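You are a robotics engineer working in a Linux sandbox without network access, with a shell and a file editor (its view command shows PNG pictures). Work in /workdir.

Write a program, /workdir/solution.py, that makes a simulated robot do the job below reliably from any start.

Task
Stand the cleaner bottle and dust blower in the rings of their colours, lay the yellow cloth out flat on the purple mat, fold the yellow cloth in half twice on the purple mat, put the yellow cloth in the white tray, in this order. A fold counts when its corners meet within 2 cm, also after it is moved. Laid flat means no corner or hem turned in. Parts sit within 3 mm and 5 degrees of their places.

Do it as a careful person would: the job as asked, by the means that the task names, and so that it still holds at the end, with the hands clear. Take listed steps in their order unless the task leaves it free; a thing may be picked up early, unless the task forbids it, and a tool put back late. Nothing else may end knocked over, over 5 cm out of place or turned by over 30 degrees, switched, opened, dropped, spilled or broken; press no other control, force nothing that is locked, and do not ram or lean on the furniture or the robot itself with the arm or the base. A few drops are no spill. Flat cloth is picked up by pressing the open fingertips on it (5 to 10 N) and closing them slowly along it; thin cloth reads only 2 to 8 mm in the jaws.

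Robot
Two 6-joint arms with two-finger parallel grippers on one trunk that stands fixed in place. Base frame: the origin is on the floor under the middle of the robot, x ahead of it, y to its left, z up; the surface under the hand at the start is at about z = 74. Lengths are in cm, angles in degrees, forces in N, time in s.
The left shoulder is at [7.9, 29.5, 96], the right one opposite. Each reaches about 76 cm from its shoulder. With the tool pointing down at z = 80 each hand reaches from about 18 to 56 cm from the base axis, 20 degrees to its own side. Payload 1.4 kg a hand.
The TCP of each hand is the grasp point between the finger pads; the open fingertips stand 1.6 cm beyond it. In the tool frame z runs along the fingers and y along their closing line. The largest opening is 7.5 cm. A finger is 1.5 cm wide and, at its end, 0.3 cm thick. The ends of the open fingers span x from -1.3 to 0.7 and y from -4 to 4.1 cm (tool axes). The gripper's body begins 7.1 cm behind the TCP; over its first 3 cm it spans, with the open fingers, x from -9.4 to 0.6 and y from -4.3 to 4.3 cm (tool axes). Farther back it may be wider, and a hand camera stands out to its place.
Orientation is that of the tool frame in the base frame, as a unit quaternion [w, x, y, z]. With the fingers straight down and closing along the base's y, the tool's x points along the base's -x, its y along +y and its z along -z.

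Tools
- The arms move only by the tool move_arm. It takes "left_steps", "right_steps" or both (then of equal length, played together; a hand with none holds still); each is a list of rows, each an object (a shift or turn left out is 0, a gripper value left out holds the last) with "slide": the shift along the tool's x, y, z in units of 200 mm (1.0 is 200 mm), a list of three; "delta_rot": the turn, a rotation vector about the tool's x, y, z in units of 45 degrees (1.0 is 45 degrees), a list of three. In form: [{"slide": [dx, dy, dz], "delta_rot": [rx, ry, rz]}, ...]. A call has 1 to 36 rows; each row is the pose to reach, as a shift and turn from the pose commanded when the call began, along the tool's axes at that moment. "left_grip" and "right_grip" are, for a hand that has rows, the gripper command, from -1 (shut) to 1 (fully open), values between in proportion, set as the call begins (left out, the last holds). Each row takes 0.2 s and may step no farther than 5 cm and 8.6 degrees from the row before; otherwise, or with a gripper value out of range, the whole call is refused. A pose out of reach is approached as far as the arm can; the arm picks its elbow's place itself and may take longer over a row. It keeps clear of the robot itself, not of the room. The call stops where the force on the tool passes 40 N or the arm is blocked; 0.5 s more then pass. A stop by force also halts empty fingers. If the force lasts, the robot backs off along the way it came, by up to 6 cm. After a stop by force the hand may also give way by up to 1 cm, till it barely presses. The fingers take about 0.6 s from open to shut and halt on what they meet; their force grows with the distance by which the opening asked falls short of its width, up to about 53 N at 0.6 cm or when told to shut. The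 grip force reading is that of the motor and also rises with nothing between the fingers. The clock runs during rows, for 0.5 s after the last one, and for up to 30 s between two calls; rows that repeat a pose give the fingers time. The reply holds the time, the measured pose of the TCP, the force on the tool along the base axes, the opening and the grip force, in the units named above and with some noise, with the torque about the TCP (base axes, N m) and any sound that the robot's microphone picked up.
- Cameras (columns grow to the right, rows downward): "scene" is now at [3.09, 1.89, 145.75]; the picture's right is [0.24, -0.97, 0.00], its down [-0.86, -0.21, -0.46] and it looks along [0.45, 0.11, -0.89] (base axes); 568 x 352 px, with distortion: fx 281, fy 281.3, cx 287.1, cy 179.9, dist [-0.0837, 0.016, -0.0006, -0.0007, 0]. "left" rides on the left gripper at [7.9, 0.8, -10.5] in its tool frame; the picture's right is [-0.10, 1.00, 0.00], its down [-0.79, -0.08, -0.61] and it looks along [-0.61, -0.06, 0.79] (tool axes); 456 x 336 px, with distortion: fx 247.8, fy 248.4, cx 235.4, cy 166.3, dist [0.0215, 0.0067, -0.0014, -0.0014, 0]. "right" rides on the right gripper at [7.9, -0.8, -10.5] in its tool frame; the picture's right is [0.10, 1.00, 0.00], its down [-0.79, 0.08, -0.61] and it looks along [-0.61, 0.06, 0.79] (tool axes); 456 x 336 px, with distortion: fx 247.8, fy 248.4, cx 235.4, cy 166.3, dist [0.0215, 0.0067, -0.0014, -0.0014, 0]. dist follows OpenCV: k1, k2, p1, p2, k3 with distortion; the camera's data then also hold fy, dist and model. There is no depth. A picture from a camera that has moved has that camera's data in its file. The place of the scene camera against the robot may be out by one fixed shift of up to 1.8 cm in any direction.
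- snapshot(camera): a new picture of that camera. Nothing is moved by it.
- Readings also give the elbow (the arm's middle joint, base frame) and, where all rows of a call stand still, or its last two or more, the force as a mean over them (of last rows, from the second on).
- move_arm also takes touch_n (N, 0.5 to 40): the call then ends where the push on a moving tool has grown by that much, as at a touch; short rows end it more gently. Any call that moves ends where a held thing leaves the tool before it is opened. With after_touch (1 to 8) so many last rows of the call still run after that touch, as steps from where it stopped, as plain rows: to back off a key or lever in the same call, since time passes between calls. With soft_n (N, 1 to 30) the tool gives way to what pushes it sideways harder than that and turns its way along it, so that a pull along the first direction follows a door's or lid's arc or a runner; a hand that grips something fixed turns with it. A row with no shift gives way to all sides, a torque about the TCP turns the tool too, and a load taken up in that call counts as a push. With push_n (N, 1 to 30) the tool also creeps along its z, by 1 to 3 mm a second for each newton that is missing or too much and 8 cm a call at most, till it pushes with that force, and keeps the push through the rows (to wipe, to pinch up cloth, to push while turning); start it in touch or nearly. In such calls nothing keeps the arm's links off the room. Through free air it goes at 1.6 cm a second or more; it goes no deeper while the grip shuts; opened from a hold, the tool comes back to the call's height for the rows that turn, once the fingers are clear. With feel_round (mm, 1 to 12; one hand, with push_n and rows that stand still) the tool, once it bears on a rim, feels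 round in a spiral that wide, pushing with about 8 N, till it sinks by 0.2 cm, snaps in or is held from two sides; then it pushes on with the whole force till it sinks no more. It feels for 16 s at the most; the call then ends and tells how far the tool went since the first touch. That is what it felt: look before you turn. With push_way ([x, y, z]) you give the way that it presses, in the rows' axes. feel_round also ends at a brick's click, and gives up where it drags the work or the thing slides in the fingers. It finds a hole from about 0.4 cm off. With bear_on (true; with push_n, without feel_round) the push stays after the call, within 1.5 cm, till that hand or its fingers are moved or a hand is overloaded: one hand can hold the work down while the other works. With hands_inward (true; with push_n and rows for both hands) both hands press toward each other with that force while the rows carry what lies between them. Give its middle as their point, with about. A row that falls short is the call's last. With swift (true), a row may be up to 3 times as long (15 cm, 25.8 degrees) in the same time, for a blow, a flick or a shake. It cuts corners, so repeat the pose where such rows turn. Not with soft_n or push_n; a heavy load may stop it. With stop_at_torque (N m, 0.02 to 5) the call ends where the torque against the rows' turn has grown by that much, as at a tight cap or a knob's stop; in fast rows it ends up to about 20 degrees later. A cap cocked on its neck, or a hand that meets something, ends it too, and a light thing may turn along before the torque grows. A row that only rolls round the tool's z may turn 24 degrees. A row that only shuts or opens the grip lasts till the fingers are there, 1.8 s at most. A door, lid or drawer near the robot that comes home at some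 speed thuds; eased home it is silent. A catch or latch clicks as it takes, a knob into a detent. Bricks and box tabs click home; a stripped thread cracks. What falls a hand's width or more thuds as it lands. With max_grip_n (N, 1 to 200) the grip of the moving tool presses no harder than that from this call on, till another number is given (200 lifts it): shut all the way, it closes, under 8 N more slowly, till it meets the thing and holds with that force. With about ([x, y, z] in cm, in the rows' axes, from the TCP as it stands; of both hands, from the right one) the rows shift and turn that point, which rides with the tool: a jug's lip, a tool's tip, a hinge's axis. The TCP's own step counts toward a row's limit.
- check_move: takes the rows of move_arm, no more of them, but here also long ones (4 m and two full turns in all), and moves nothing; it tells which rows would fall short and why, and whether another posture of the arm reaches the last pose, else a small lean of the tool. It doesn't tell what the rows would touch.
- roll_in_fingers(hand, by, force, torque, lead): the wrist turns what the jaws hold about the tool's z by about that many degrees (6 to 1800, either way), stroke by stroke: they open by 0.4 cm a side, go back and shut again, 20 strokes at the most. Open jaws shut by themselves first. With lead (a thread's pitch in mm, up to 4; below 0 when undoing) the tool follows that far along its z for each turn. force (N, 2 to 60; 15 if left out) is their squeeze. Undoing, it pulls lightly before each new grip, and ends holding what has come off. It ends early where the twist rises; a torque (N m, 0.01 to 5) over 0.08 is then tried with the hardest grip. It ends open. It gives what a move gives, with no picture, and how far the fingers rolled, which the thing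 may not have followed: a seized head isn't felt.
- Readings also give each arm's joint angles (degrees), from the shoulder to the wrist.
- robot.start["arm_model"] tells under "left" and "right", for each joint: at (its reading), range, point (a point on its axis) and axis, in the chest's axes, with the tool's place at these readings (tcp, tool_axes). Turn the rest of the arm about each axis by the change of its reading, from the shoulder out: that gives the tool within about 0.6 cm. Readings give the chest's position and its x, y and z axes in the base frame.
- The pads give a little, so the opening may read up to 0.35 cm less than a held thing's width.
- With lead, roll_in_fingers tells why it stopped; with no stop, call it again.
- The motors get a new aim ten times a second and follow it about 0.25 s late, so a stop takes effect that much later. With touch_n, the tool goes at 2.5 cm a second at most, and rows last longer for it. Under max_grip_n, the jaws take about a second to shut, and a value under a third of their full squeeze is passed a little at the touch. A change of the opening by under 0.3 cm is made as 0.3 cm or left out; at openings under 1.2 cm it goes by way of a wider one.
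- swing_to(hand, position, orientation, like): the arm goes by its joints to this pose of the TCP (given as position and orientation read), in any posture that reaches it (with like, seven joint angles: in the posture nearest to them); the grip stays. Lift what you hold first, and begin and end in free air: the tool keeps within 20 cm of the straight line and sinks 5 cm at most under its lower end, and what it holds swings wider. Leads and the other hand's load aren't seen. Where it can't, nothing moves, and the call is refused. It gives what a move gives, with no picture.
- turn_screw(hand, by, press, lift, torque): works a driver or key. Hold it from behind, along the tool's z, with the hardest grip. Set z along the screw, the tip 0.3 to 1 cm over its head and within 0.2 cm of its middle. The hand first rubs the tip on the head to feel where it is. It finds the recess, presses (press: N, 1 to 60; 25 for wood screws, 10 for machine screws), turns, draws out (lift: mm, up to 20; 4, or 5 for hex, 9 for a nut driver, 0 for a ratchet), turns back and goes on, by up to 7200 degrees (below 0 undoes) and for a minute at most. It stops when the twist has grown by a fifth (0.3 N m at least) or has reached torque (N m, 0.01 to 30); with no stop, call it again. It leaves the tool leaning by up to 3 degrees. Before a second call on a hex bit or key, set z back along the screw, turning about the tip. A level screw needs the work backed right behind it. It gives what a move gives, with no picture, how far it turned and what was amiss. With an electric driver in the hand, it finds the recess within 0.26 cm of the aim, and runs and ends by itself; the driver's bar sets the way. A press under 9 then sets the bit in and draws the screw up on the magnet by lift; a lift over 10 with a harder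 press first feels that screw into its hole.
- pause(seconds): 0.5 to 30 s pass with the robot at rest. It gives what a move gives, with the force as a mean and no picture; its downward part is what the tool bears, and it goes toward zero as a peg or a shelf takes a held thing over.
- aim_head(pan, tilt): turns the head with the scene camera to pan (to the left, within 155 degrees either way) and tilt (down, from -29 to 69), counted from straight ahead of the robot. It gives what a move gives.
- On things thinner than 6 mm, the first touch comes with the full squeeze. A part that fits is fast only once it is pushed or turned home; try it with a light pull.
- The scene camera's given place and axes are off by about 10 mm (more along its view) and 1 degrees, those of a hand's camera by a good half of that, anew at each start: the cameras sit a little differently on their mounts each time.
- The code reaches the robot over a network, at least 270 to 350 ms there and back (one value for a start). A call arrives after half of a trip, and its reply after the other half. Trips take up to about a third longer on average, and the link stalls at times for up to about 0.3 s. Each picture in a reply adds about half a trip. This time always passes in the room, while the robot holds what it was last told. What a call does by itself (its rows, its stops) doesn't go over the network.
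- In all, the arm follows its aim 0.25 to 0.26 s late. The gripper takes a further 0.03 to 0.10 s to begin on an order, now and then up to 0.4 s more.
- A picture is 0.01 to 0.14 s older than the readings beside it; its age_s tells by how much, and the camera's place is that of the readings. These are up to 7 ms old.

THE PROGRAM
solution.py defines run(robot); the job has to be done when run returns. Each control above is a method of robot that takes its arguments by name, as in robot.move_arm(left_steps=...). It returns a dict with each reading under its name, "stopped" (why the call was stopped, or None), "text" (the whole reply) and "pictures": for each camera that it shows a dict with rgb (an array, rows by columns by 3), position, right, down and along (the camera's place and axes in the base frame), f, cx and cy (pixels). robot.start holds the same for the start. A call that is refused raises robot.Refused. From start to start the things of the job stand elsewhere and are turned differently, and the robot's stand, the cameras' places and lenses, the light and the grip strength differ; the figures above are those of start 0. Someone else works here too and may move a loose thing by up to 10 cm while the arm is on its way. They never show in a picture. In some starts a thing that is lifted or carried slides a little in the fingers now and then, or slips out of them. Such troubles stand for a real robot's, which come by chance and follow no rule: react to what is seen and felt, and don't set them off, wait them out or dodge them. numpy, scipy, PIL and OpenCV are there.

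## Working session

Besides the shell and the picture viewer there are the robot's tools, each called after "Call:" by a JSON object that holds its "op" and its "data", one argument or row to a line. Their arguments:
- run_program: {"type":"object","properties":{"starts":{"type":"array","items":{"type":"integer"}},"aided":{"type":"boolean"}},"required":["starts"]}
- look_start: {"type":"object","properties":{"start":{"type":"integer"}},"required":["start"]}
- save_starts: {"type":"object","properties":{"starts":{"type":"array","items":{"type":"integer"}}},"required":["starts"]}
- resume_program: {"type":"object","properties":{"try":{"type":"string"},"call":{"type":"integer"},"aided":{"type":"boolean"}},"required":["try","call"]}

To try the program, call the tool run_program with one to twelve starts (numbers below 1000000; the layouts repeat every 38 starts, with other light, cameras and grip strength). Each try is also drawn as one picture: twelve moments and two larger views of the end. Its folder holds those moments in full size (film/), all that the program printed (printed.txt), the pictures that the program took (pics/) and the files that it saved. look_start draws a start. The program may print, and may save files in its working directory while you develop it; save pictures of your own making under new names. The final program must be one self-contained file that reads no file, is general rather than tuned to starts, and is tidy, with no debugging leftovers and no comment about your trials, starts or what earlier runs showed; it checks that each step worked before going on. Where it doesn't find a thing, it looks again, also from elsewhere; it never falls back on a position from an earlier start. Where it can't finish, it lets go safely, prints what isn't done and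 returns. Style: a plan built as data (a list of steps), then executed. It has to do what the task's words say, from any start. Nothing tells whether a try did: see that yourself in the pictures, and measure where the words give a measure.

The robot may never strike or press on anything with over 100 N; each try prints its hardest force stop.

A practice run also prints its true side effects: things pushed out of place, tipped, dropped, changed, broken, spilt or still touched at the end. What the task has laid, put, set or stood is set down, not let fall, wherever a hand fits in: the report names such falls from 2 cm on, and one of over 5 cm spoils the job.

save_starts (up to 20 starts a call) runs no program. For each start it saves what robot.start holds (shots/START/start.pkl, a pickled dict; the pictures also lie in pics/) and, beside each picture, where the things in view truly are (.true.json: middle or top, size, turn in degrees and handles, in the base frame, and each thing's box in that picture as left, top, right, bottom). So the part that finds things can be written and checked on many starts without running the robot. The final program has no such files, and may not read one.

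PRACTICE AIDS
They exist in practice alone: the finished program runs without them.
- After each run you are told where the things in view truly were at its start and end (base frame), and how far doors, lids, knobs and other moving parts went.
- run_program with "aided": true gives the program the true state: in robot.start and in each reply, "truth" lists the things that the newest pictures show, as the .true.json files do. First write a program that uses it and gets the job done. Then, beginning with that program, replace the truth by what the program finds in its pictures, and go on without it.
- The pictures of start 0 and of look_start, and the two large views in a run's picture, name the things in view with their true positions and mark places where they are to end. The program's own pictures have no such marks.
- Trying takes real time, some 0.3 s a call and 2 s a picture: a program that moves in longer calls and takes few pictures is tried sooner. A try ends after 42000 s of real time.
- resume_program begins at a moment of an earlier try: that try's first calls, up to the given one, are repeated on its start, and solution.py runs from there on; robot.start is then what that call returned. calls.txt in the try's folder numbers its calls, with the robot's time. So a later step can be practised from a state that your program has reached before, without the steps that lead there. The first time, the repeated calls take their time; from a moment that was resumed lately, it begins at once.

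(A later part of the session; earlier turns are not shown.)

View /workdir/view/a.png

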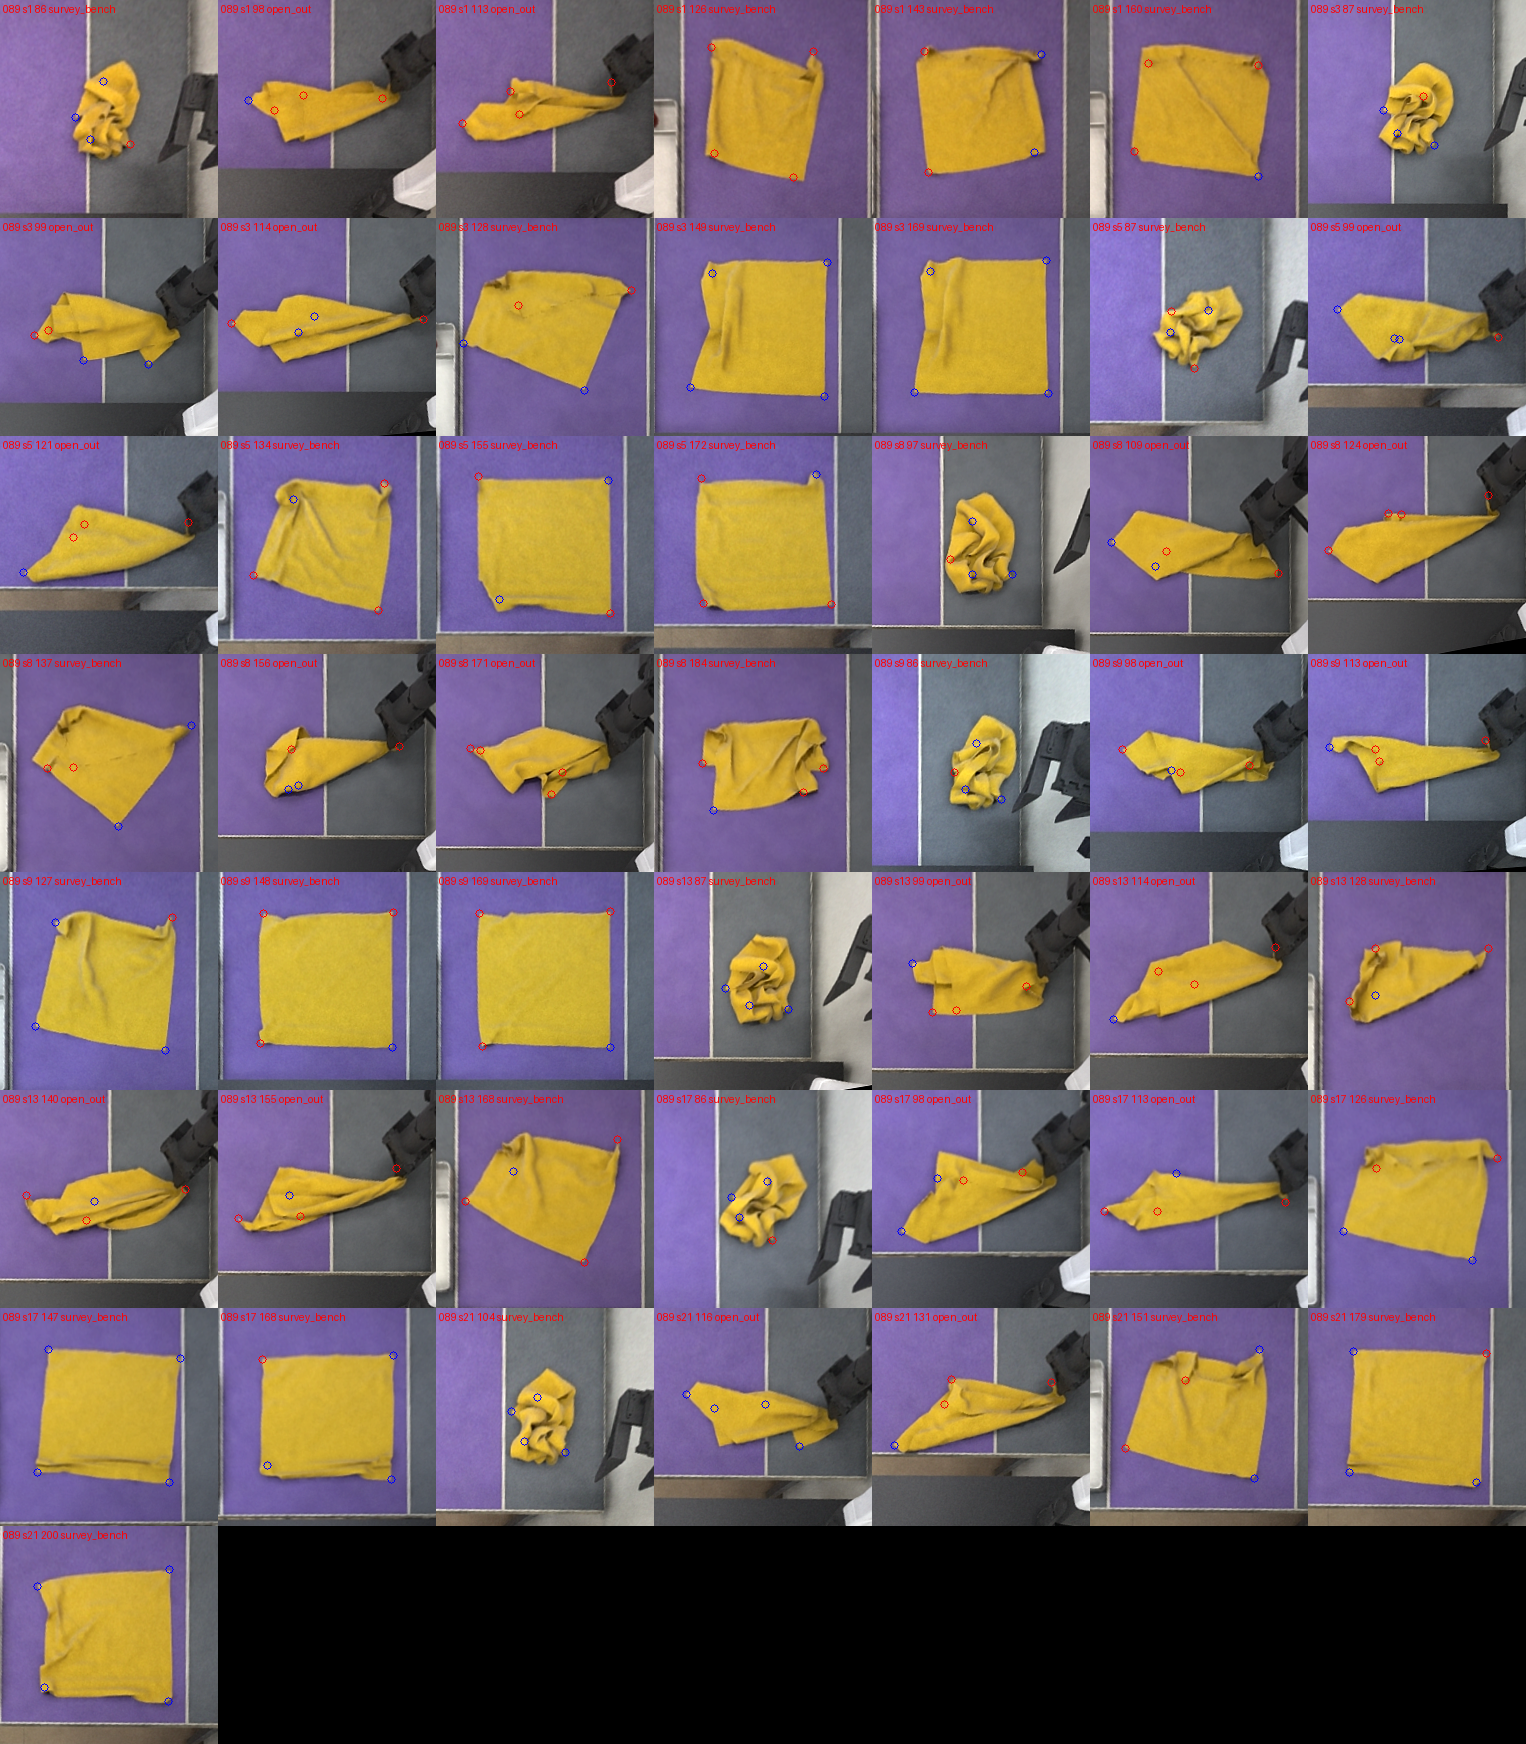

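```bash
cd /workdir; ls; wc -l src/*.py; cat src/80_cloth.py
```

```text
__pycache__
cases
dev
old
pics
runs
shots
solution.py
src
start0
view
   244 src/10_geometry.py
   137 src/20_rig.py
   176 src/30_survey.py
   208 src/40_things.py
   148 src/50_sheet.py
   175 src/60_job.py
   305 src/70_stand.py
   437 src/80_cloth.py
   156 src/85_fold.py
    35 src/90_plan.py
  2021 total


# ---------------------------------------------------------------- handling the cloth

PINCH = 4.0             # the opening from which the cloth is pinched up
TIP_DEPTH = 3.5         # from a corner to the middle of a pinch that has both fingers on the cloth
SPAN = 27.9             # between two such pinches when their hem is straight
ROUNDS = 14             # how often the cloth is laid down anew at most, till it lies flat
SQUARE = SIDE / 2 * np.array([(-1, -1), (1, -1), (1, 1), (-1, 1)])
NEAR, FAR, LEFT, RIGHT = [3, 0], [2, 1], [2, 3], [0, 1]     # the corners that the left and the right hand take for a hem
BLUNT = 1.3             # how far the outline may stay from a corner of a flat cloth
DENT = 1.1              # how far a hem may fall short of the line between its corners
EMPTY = 0.08            # the opening under which the jaws hold nothing


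class Draper:
    """Pinches up the cloth, carries it over the mat and lets go of it."""

    def __init__(self, worker):
        self.worker = worker
        self.rig, self.survey, self.arms = worker.rig, worker.survey, worker.arms
        self.held = set()

    def survey_bench(self):
        """Looks at the cloth and chooses the line along which it is laid: before the robot, on the mat, clear of the tray."""
        view = self.worker.overview()
        self.worker.locate_tray(view)
        x, y = self.survey.to_mat(np.mean([arm.linkage.base for arm in self.arms.values()], 0))
        tray = self.survey.to_mat(self.worker.tray[0])[1] - TRAY[1] / 2
        middle = min(np.clip(y, -4.5, 2), tray - SIDE / 2 - 2)
        self.origin = np.array([x - 6, middle])
        self.near = -MAT[0] / 2 - self.origin[0]
        self.wall, self.mat_side, self.robot_line, self.tray_side = np.array([-52, -MAT[1] / 2, y, tray]) - middle
        return Sheet(view, self.survey)

    def spot(self, ahead, aside):
        return self.survey.from_mat(self.origin + [ahead, aside])

    def on_bench(self, point):
        return self.survey.to_mat(point) - self.origin

    def on_mat(self, points):
        """Whether points lie on the mat or, where the tray leaves too little of it free, just beside it."""
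        ahead, aside = self.on_bench(points).T
        return ahead.min() > self.near and aside.min() > min(self.mat_side, -SIDE / 2 - 2.4) and aside.max() < self.tray_side - 0.5

    def above(self, point, height, axes):
        """Fingertips at a height over a point."""
        return at(point, self.worker.table + height), axes

    def tips(self, hand, ahead, aside, height, yaw, lean=8):
        """Fingertips over a spot of the bench; the yaw counts from its forward way, as far as the wrist turns."""
        spot = self.spot(ahead, aside)
        way = self.arms[hand].bearing_to(spot)
        return self.above(spot, height, facing(way + np.clip(wrap(self.survey.mat_yaw + yaw - way), -105, 105), lean))

    def touching(self, point, axes, height):
        """The tool's pose that has the fingertips at a height over a point."""
        return at(point, self.worker.table + height) - TIP * axes[:, 2], axes

    def place_of(self, hand):
        return self.worker.tips(hand)[0][:2]

    def fingertips(self, hand):
        position, axes = self.arms[hand].pose
        return position + TIP * axes[:, 2]

    def height(self, hand):
        return self.fingertips(hand)[2] - self.worker.table

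    def sheet(self, camera="scene", height=0.2):
        return Sheet(self.survey.look(camera), self.survey, height)

    def postures(self, hand, point, ridge, twists=(0, 12, -12, 25, -25)):
        """Ways to pinch at a point, facing along the ridge that is to rise, the best first: merit and the tool's axes."""
        options = []
        for twist in twists:
            for lean in (-20, -8, 0, 8, 16, 24, 31, 38, 44):
                axes = facing(bearing(ridge) + twist, lean)
                margin = self.worker.margin(hand, [self.touching(point, axes, height) for height in (0, 7)])
                options.append((min(margin, 1.5) - 0.03 * abs(wrap(twist, 180)) - 0.01 * abs(lean - 8), axes))
        return sorted(options, key=lambda option: -option[0])

    def pair_postures(self, points, ridges, **wishes):
        """Merit and axes of the best way for both hands to pinch at once."""
        options = [[(merit, axes, self.arms[hand].balls(self.touching(points[hand], axes, 0)))
                    for merit, axes in self.postures(hand, points[hand], ridges[hand], **wishes)[:14]] for hand in HANDS]
        pairs = [((a[0], b[0], min(room_between(a[2], b[2]) - ARMS_APART - 2, 1.5)), a[1], b[1]) for a in options[0] for b in options[1]]
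        merits, *axes = max(pairs, key=lambda pair: 2 * min(pair[0]) + sum(pair[0]))
        return min(merits), dict(zip(HANDS, axes))

    def hover(self, points, axes, height=6.0, opening=PINCH):
        """Brings the fingers over their points, the nearer one first unless the other hand is in its way."""
        goals = {hand: self.touching(point, axes[hand], height) for hand, point in points.items()}
        for hand in sorted(goals, key=lambda hand: (self.worker.margin(hand, [goals[hand]]) < 0, goals[hand][0][0])):
            if not self.worker.travel(hand, goals[hand], opening=opening, hold=1, max_grip_n=200):
                raise Setback("the hands do not get at the yellow cloth")

    def bear_down(self, hands, force, shifts=None, step=0.8, **options):
        """Keeps the fingertips pressed on the table, at rest or while they slide."""
        down = unit(np.mean([self.arms[hand].told[1].T @ -UP for hand in hands], 0))
        self.rig.move({hand: shifted(self.arms[hand].goal, at(shifts[hand], 0) if shifts else 0) for hand in hands},
                      step=step, push_n=force, push_way=down.tolist(), **options)

    def settle(self, hands, force):
        """Lowers the fingertips till they bear on what is under them."""
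        for _ in range(4):
            before = {hand: self.height(hand) for hand in hands}
            self.bear_down(hands, force, hold=3)
            if all(before[hand] - self.height(hand) < 0.3 for hand in hands):
                return

    def press(self, points, axes, force, stack=0.0):
        """Sets the fingertips down on the cloth."""
        for height, step in ((2.4, 2), (0.7, 0.8)):
            self.rig.move({hand: self.touching(points[hand], axes[hand], stack + height) for hand in points}, step=step, exact=True)
        self.settle(points, force)

    def slide(self, shifts, force=4, step=0.8):
        """Slides the pressed fingertips, and the top layer of the cloth with them; friction makes the arms trail their command."""
        goals = {hand: self.fingertips(hand)[:2] + shift for hand, shift in shifts.items()}
        ways, ahead = {hand: unit(shift) for hand, shift in shifts.items()}, {hand: -length(shift) for hand, shift in shifts.items()}
        for share in (1, 0.6, 0.6, 0.6, 0.6, 0.6, 0.6, 0.6):
            rests = {hand: (goal - self.fingertips(hand)[:2]) @ ways[hand] for hand, goal in goals.items()}
            rests = {hand: max(share * rest, 0.3) for hand, rest in rests.items() if rest > 0.15 and ahead[hand] < 2.5}
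            if not rests:
                break
            self.bear_down(rests, force, {hand: rest * ways[hand] for hand, rest in rests.items()}, step, hold=1)
            ahead.update({hand: ahead[hand] + rest for hand, rest in rests.items()})
        self.bear_down(ways, force, {hand: -0.6 * max(ahead[hand], 0) * way for hand, way in ways.items()})

    def pinch(self, points, axes, forces=(7, 10), give=0.0):
        """Presses the open fingertips on the cloth and closes them along it; where that leaves them empty, harder.

        Two hands give way toward each other meanwhile, by as much as their pinches gather of the cloth between them."""
        for force in forces:
            self.press(points, axes, force)
            middle = np.mean(list(points.values()), 0)
            self.bear_down(points, force, {hand: give * unit(middle - point) for hand, point in points.items()}, hold=7, opening=0)
            self.held.update(points)
            if not self.worker.sweep({hand: [self.above(self.place_of(hand), 1.8, axes[hand])] for hand in points}, step=1):
                self.rig.grip(points, 0)
            points = {hand: points[hand] for hand in points if self.arms[hand].gap < EMPTY}
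            if not points:
                return
            self.held.difference_update(points)
            self.rig.grip(points, PINCH + 1)
        raise Setback("the fingers came up empty")

    def carry(self, ways, **options):
        if not self.worker.sweep(ways, **options) or any(self.arms[hand].gap < EMPTY for hand in self.held):
            raise Setback("the yellow cloth did not come along")

    def rise(self, hands, height=8.0):
        self.held.difference_update(hands)
        self.worker.sweep({hand: [shifted(self.worker.tips(hand), up * UP) for up in (1.5, height)] for hand in hands})

    def lower(self, hands, height):
        self.worker.sweep({hand: [self.above(self.place_of(hand), height, self.worker.tips(hand)[1])] for hand in hands},
                          step=0.6, exact=True)

    def release(self, *hands):
        """Lets go just over the table, so that no fold is pressed into the cloth."""
        self.lower(hands, 1.2)
        self.rig.grip(hands, PINCH)
        self.rise(hands)

    def put_down(self):
        """Lays down whatever the hands still hold, and gets them clear of it."""
        holding = [hand for hand in HANDS if hand in self.held and self.arms[hand].gap >= EMPTY]
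        for hand in HANDS:
            if hand not in holding and length(self.arms[hand].pose[0] - self.worker.parked(hand)[0]) > 2:
                self.rig.grip([hand], PINCH)
                self.rise([hand], max(2, 10 - self.height(hand)))
                self.worker.park(hand)
        if holding:
            middle = self.on_bench(np.mean([self.place_of(hand) for hand in holding], 0))
            shift = self.spot(*np.clip(middle, (32, self.wall + 28), (52, self.tray_side - 18))) - self.spot(*middle)
            self.worker.sweep({hand: [self.above(self.place_of(hand) + shift, height, self.worker.tips(hand)[1])
                                      for height in (max(self.height(hand), 7), 2)] for hand in holding})
            self.release(*holding)
        self.held.clear()


class Spreader(Draper):
    """Lays the cloth out flat. It is held by ridges that run into its corners, as any other crease would turn one in."""

    def middle(self):
        return self.on_bench((self.place_of("left") + self.place_of("right")) / 2)

    def carry_pair(self, stations, yaws, **options):
        """Carries the cloth between both hands; a station gives ahead, aside, height, their distance and their lean."""
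        self.carry({hand: [self.tips(hand, ahead, aside + SIGN[hand] * span / 2, height, yaw, lean)
                           for ahead, aside, height, span, lean in stations] for hand, yaw in zip(HANDS, yaws)}, **options)

    def pinch_tips(self, tips, axes, depth=TIP_DEPTH):
        """Pinches tips of the outline, each given with its way into the cloth, after a look from close by."""
        self.hover({hand: tip + depth * inward for hand, (tip, inward) in tips.items()}, axes, 5)
        points = {}
        for hand, (tip, inward) in tips.items():
            close = self.sheet(hand)
            points[hand] = close.points[close.extreme(-inward, tip)] + depth * inward
        self.pinch(points, axes, give=1.8)

    def pinch_tip(self, hand, tip, inward, way=-1, depth=TIP_DEPTH):
        """Pinches one tip, facing into the cloth or, with a way of -1, out of it."""
        merit, axes = self.postures(hand, tip + depth * inward, way * inward)[0]
        if merit < -0.5:
            raise Setback("no hand gets at the yellow cloth")
        self.pinch_tips({hand: (tip, inward)}, {hand: axes}, depth)

    def reachable_tips(self, hand, sheet):
        tips = [sheet.corner(index)[:2] for index in sheet.tips()]
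        return [(tip, inward) for tip, inward in tips if self.postures(hand, tip + TIP_DEPTH * inward, -inward)[0][0] > 0.5]

    def fetch(self, tip, inward):
        """Lifts the cloth with the left hand and lays it where the right one gets at it."""
        self.pinch_tip("left", tip, inward)
        here = self.on_bench(self.place_of("left"))
        self.carry({"left": [self.tips("left", *here, 20, -20), self.tips("left", 34, min(here[1], 12), 46, -30),
                             self.tips("left", 34, 6, 30, -30), self.tips("left", 36, -10, 3, -40)]})
        self.release("left")

    def trail(self):
        """Lets the cloth hang from the right hand and trails it over the bench; a corner ends farthest from the hand."""
        start = np.array([38.0, min(self.tray_side - 11, 17)])
        yaw = -math.degrees(math.asin(min((start[1] - self.wall - 14) / 52, 1)))
        start[0] -= 14 * heading(yaw)[0]
        here = self.on_bench(self.place_of("right"))
        self.carry({"right": [shifted(self.worker.tips("right"), 9 * UP), self.tips("right", *(here + start) / 2, 36, 0, 25),
                              self.tips("right", *start, 51, yaw, 35)]}, step=2.8, hold=4)
        self.carry({"right": [self.tips("right", *(start + far * heading(yaw)), height, yaw, lean)
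                              for far, height, lean in ((7, 45, 35), (41, 8, 15), (52, 2.5, 8))]})

    def hold_diagonal(self, tip, inward):
        """Trails the cloth by its farthest tip till it is as long as its diagonal, then takes that one's other end too."""
        for _ in range(3):
            self.pinch_tip("right", tip, inward)
            self.trail()
            sheet, held = self.sheet(), self.place_of("right")
            tip, inward, _ = sheet.corner(length(sheet.points - held).argmax())
            if length(tip - held) > DIAGONAL - TIP_DEPTH - 4:
                return self.pinch_tip("left", tip, inward, 1)
            self.release("right")
        raise Setback("no corner of the yellow cloth is to be found")

    def lay_triangle(self):
        """Lays the cloth down folded along the diagonal between the hands, its free corners away from the robot."""
        span, aside, yaws = DIAGONAL - 2 * TIP_DEPTH, max(min(self.tray_side - 28, -3), self.wall + 33.5), (-90, -90)
        self.carry_pair([(*(self.middle() + [58, aside]) / 2, 18, span - 1, 0), (60, aside, 28, span, 0)], yaws, hold=3)
        self.carry_pair([(53, aside, 23, span, 0), (35, aside, 6, span, 0), (30, aside, 2, span - 2, 0)], yaws)
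        self.release("left")
        self.worker.park("left")

    def open_out(self, sheet, attempt):
        """Gets two neighbouring corners of the heap into the hands and lays the cloth down by them."""
        tips = self.reachable_tips("right", sheet)
        if not tips:
            tips = self.reachable_tips("left", sheet)
            if not tips:
                raise Setback("no hand gets at the yellow cloth")
            return self.fetch(*tips[attempt % len(tips)])
        self.hold_diagonal(*tips[attempt % len(tips)])
        self.lay_triangle()
        sheet = self.sheet()
        self.pinch_tip("left", *sheet.corner(sheet.extreme(heading(self.survey.mat_yaw)))[:2], depth=TIP_DEPTH + 1)
        self.lay(1, SPAN - 0.3)

    @staticmethod
    def hem_ends(square, pair):
        """For the hands that hold a hem of a square: their places, the way out across the hem and their ways out along it."""
        corners = square[pair]
        across, along = unit(corners.mean(0) - square.mean(0)), unit(corners[0] - corners[1])
        return ({hand: corners.mean(0) - 2.5 * across + sign * (SPAN - 0.3) / 2 * along for hand, sign in SIGN.items()}, across,
                {hand: sign * along for hand, sign in SIGN.items()})

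    def set_down(self, square, pair, axes):
        """Sets the held hem down a little short of its place, spreads the pinches on the table and strokes them out."""
        points, across, along = self.hem_ends(square, pair)
        self.carry({hand: [self.above(points[hand] - 3 * across, 3, axes[hand])] for hand in HANDS}, step=1.6)
        self.carry({hand: [self.above(points[hand] - 2.5 * across, 0.6, axes[hand])] for hand in HANDS}, step=0.7, exact=True)
        self.bear_down(HANDS, 5, hold=3)
        self.bear_down(HANDS, 5, hold=5, opening=PINCH + 0.6)
        self.slide({hand: 2.5 * across + 2 * along[hand] for hand in HANDS})
        self.rise(HANDS)

    def lay(self, way, span):
        """Hangs the cloth up by a hem and lays it down away from the robot or, with a way of -1, toward it."""
        start, lean, pair = (22.5, 20, FAR) if way > 0 else (68, 8, NEAR)
        square = np.array([self.spot(*corner) for corner in SQUARE + [max(self.near + 19.5, 44.5 - way), 0]])
        yaws, end = (45 * way, -45 * way), self.on_bench(square[pair[0]])[0]
        axes = {hand: self.postures(hand, square[k] - 2.5 * unit(square[k] - square.mean(0)), heading(self.survey.mat_yaw + yaw))[0][1]
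                for hand, k, yaw in zip(HANDS, pair, yaws)}
        self.carry_pair([(*(self.middle() + [start + 8 * way, 0]) / 2, 20, span - 0.3, 8), (start + 7 * way, 0, 38, span, lean),
                         (start, 0, 37, span, lean)], yaws, hold=4)
        self.carry_pair([(start + 6 * way, 0, 30.5, span, lean), (end - 9 * way, 0, 7, span, lean)], yaws)
        self.set_down(square, pair, axes)

    def lift_hem(self, quad, pair):
        """Lifts a hem a little by its corners and draws it taut, so that what is tucked under drops out."""
        square = self.square_for(quad.tips)
        inward = unit(square.mean(0) - square)
        merit, axes = self.pair_postures(dict(zip(HANDS, (square + 2.5 * inward)[pair])), dict(zip(HANDS, inward[pair])),
                                         twists=(0, 15, -15, 180, 165, -165))
        if merit < 0:
            return False
        self.pinch_tips({hand: (quad.tips[k], inward[k]) for hand, k in zip(HANDS, pair)}, axes)
        points, across, along = self.hem_ends(square, pair)
        self.carry({hand: [self.above(points[hand] - 6 * across + 0.5 * along[hand], 8, axes[hand])] for hand in HANDS}, step=1.6, hold=2)
        self.set_down(square, pair, axes)
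        return True

    def hems_of(self, sheet):
        """Stretches of the outline that may be whole hems, the cleanest first: their flaw and the indices of their ends."""
        tips, found = sheet.tips(), []
        for first in tips:
            for last in tips:
                span = length(sheet.points[first] - sheet.points[last])
                if 24 < span < SIDE + 2 and sheet.bulge(first, last) < 6:
                    angles = sum(max(abs(sheet.corner(index)[2] - 95) - 15, 0) for index in (first, last))
                    found.append((max(SIDE - 2 - span, 0) + max(sheet.bulge(first, last) - 1.6, 0) + angles / 10, first, last))
        return sorted(found)

    def lay_by_hem(self, sheet, ways=(1, -1)):
        """Lays the cloth down anew by the cleanest hem that the hands get at."""
        options = []
        for flaw, *ends in self.hems_of(sheet)[:4]:
            for way in ways:
                if way * unit(np.diff(self.on_bench(sheet.points[ends]), axis=0))[0, 1] < 0.6:
                    continue
                tips = {hand: sheet.corner(index, 7)[:2] for hand, index in zip(HANDS[::-way], ends)}
                merit, axes = self.pair_postures({hand: tip + TIP_DEPTH * inward for hand, (tip, inward) in tips.items()},
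                                                 {hand: -way * inward for hand, (_, inward) in tips.items()})
                if merit > 0:
                    options.append((flaw - merit, way, tips, axes))
        if not options:
            return False
        _, way, tips, axes = min(options, key=lambda option: option[0])
        self.pinch_tips(tips, axes)
        self.lay(way, min(length(self.place_of("left") - self.place_of("right")) + 2, SPAN + 0.6))
        return True

    def square_for(self, tips):
        """The corners of the flat cloth in a good place, as near to most of these tips as can be."""
        model, weights = SQUARE @ [1, 1j], np.ones(4)
        tips = self.on_bench(tips) @ [1, 1j]
        for _ in range(12):
            middle, centre = np.average([tips, model], 1, weights)
            spin = np.exp(1j * np.clip(np.angle(weights @ ((tips - middle) * np.conj(model - centre))), -0.13, 0.13))
            square = middle + (model - centre) * spin
            weights = 1 / np.maximum(np.abs(square - tips), 0.4)
        square = np.c_[square.real, square.imag]
        low, high = square.min(0), square.max(0)
        square += np.minimum([66, min(self.tray_side - 1.5, SIDE / 2 + 4)] - high, 0)
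        square += np.maximum([max(self.near + 1.2, 24), max(self.mat_side + 1, -SIDE / 2 - 4)] - square.min(0), 0)
        return np.array([self.spot(*corner) for corner in square])

    def stretch(self, quad, pair):
        """Presses on two corners and draws them to where they belong, which pulls the pleats out between them."""
        square = self.square_for(quad.tips)
        outward = unit(square - square.mean(0))
        points, shifts = quad.tips - 2.8 * outward, square + 0.5 * outward - quad.tips
        ends = dict(zip(HANDS, (points + shifts)[pair]))
        ways = {hand: heading(self.arms[hand].bearing_to(end)) for hand, end in ends.items()}
        merit, axes = self.pair_postures(ends, ways, twists=(0, 25, -25, 50, -50))
        if merit < 0:
            return False
        self.hover(dict(zip(HANDS, points[pair])), axes, 5, 0)
        self.press(dict(zip(HANDS, points[pair])), axes, 4, 0.3)
        self.slide(dict(zip(HANDS, shifts[pair])))
        self.rise(HANDS, 6)
        return True

    def smooth(self, quad, k):
        """Pins the cloth with one fingertip and strokes a corner out with the other by opening the hand."""
        hand, corner, out = HANDS[k < 2], quad.corners[k], -unit(quad.hems(k).sum(0))
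        merit, axes = self.postures(hand, corner - 3 * out, left_of(out), (0, 15, -15, 30, -30, 180, 165, -165, 150, -150))[0]
        if merit < 0:
            return False
        way = unit(axes[:2, 1]) * np.sign(axes[:2, 1] @ out)
        axes = turn(at(left_of(way), 0) * -2) @ axes
        start = corner - 6.8 * way - 0.7 * np.clip(-8 * axes[2, 0], -1, 1) * axes[:2, 0]
        self.hover({hand: start}, {hand: axes}, 4, 0)
        self.press({hand: start}, {hand: axes}, 5)
        for opening in (2.5, 5, JAWS):
            self.bear_down([hand], 5, {hand: start + opening / 2 * way - self.fingertips(hand)[:2]}, 0.7, hold=1, opening=opening)
        self.rise([hand], 5)
        return True

    def remedies(self, quad):
        """What may be done about the flaws of a cloth that lies open, the most promising first."""
        square = self.square_for(quad.tips)
        needs = square - quad.tips
        if length(needs).max() > 12 or quad.blunt.max() > 4:
            return []
        gains = (needs * unit(square - square.mean(0))).sum(1) + 0.5 * length(needs)
        pulls = [(gains[pair].sum() + length(np.subtract(*square[pair])) - length(np.subtract(*quad.tips[pair])), pair)
                 for pair in (NEAR, FAR, LEFT, RIGHT, [2, 0], [3, 1]) if quad.angles[pair].max() < 120]
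        found = [(gain - 2, self.stretch, pair) for gain, pair in pulls if gain > 2]
        found += [(2 * blunt, self.smooth, k) for k, blunt in enumerate(quad.blunt) if blunt > BLUNT]
        found += [(dent, self.lift_hem, pair) for dent, pair in zip(quad.dents, (RIGHT, FAR, LEFT, NEAR)) if dent > DENT]
        found += [(0.1, self.lift_hem, pair) for pair in (NEAR, FAR) if quad.blunt[pair].max() > BLUNT]
        return [remedy[1:] for remedy in sorted(found, key=lambda remedy: -remedy[0])]

    def mend(self, sheet, tried):
        """Tries the best remedy that has not been tried yet."""
        quad = Quad(sheet, self.survey.mat_yaw)
        for act, place in self.remedies(quad):
            if tried.count((act, place)) < 1 + (act == self.stretch):
                tried.append((act, place))
                if act(quad, place):
                    return True
        return False

    def is_flat(self, sheet):
        """Whether the cloth lies flat on the mat, where it can be folded."""
        quad = Quad(sheet, self.survey.mat_yaw)
        ahead, aside = self.on_bench(quad.middle)
        return (quad.measures(SIDE, SIDE, 1.1) and quad.ragged < 1.0 and quad.blunt.max() < BLUNT and self.on_mat(quad.corners) and
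                40 < ahead < 51 and abs(aside) < 4.5 and abs(wrap(bearing(quad.ahead) - self.survey.mat_yaw)) < 12)

    def spread(self):
        heaps, tried = 0, []
        for _ in range(ROUNDS):
            try:
                sheet = self.survey_bench()
                if self.is_flat(sheet):
                    return
                if sheet.share > 0.78 and len(tried) < 8 and self.mend(sheet, tried):
                    continue
                tried = []
                if not (sheet.share > 0.6 and self.lay_by_hem(sheet)):
                    heaps += 1
                    self.open_out(sheet, heaps - 1)
            except Setback:
                self.put_down()
        raise Trouble("the yellow cloth does not lie flat")
```

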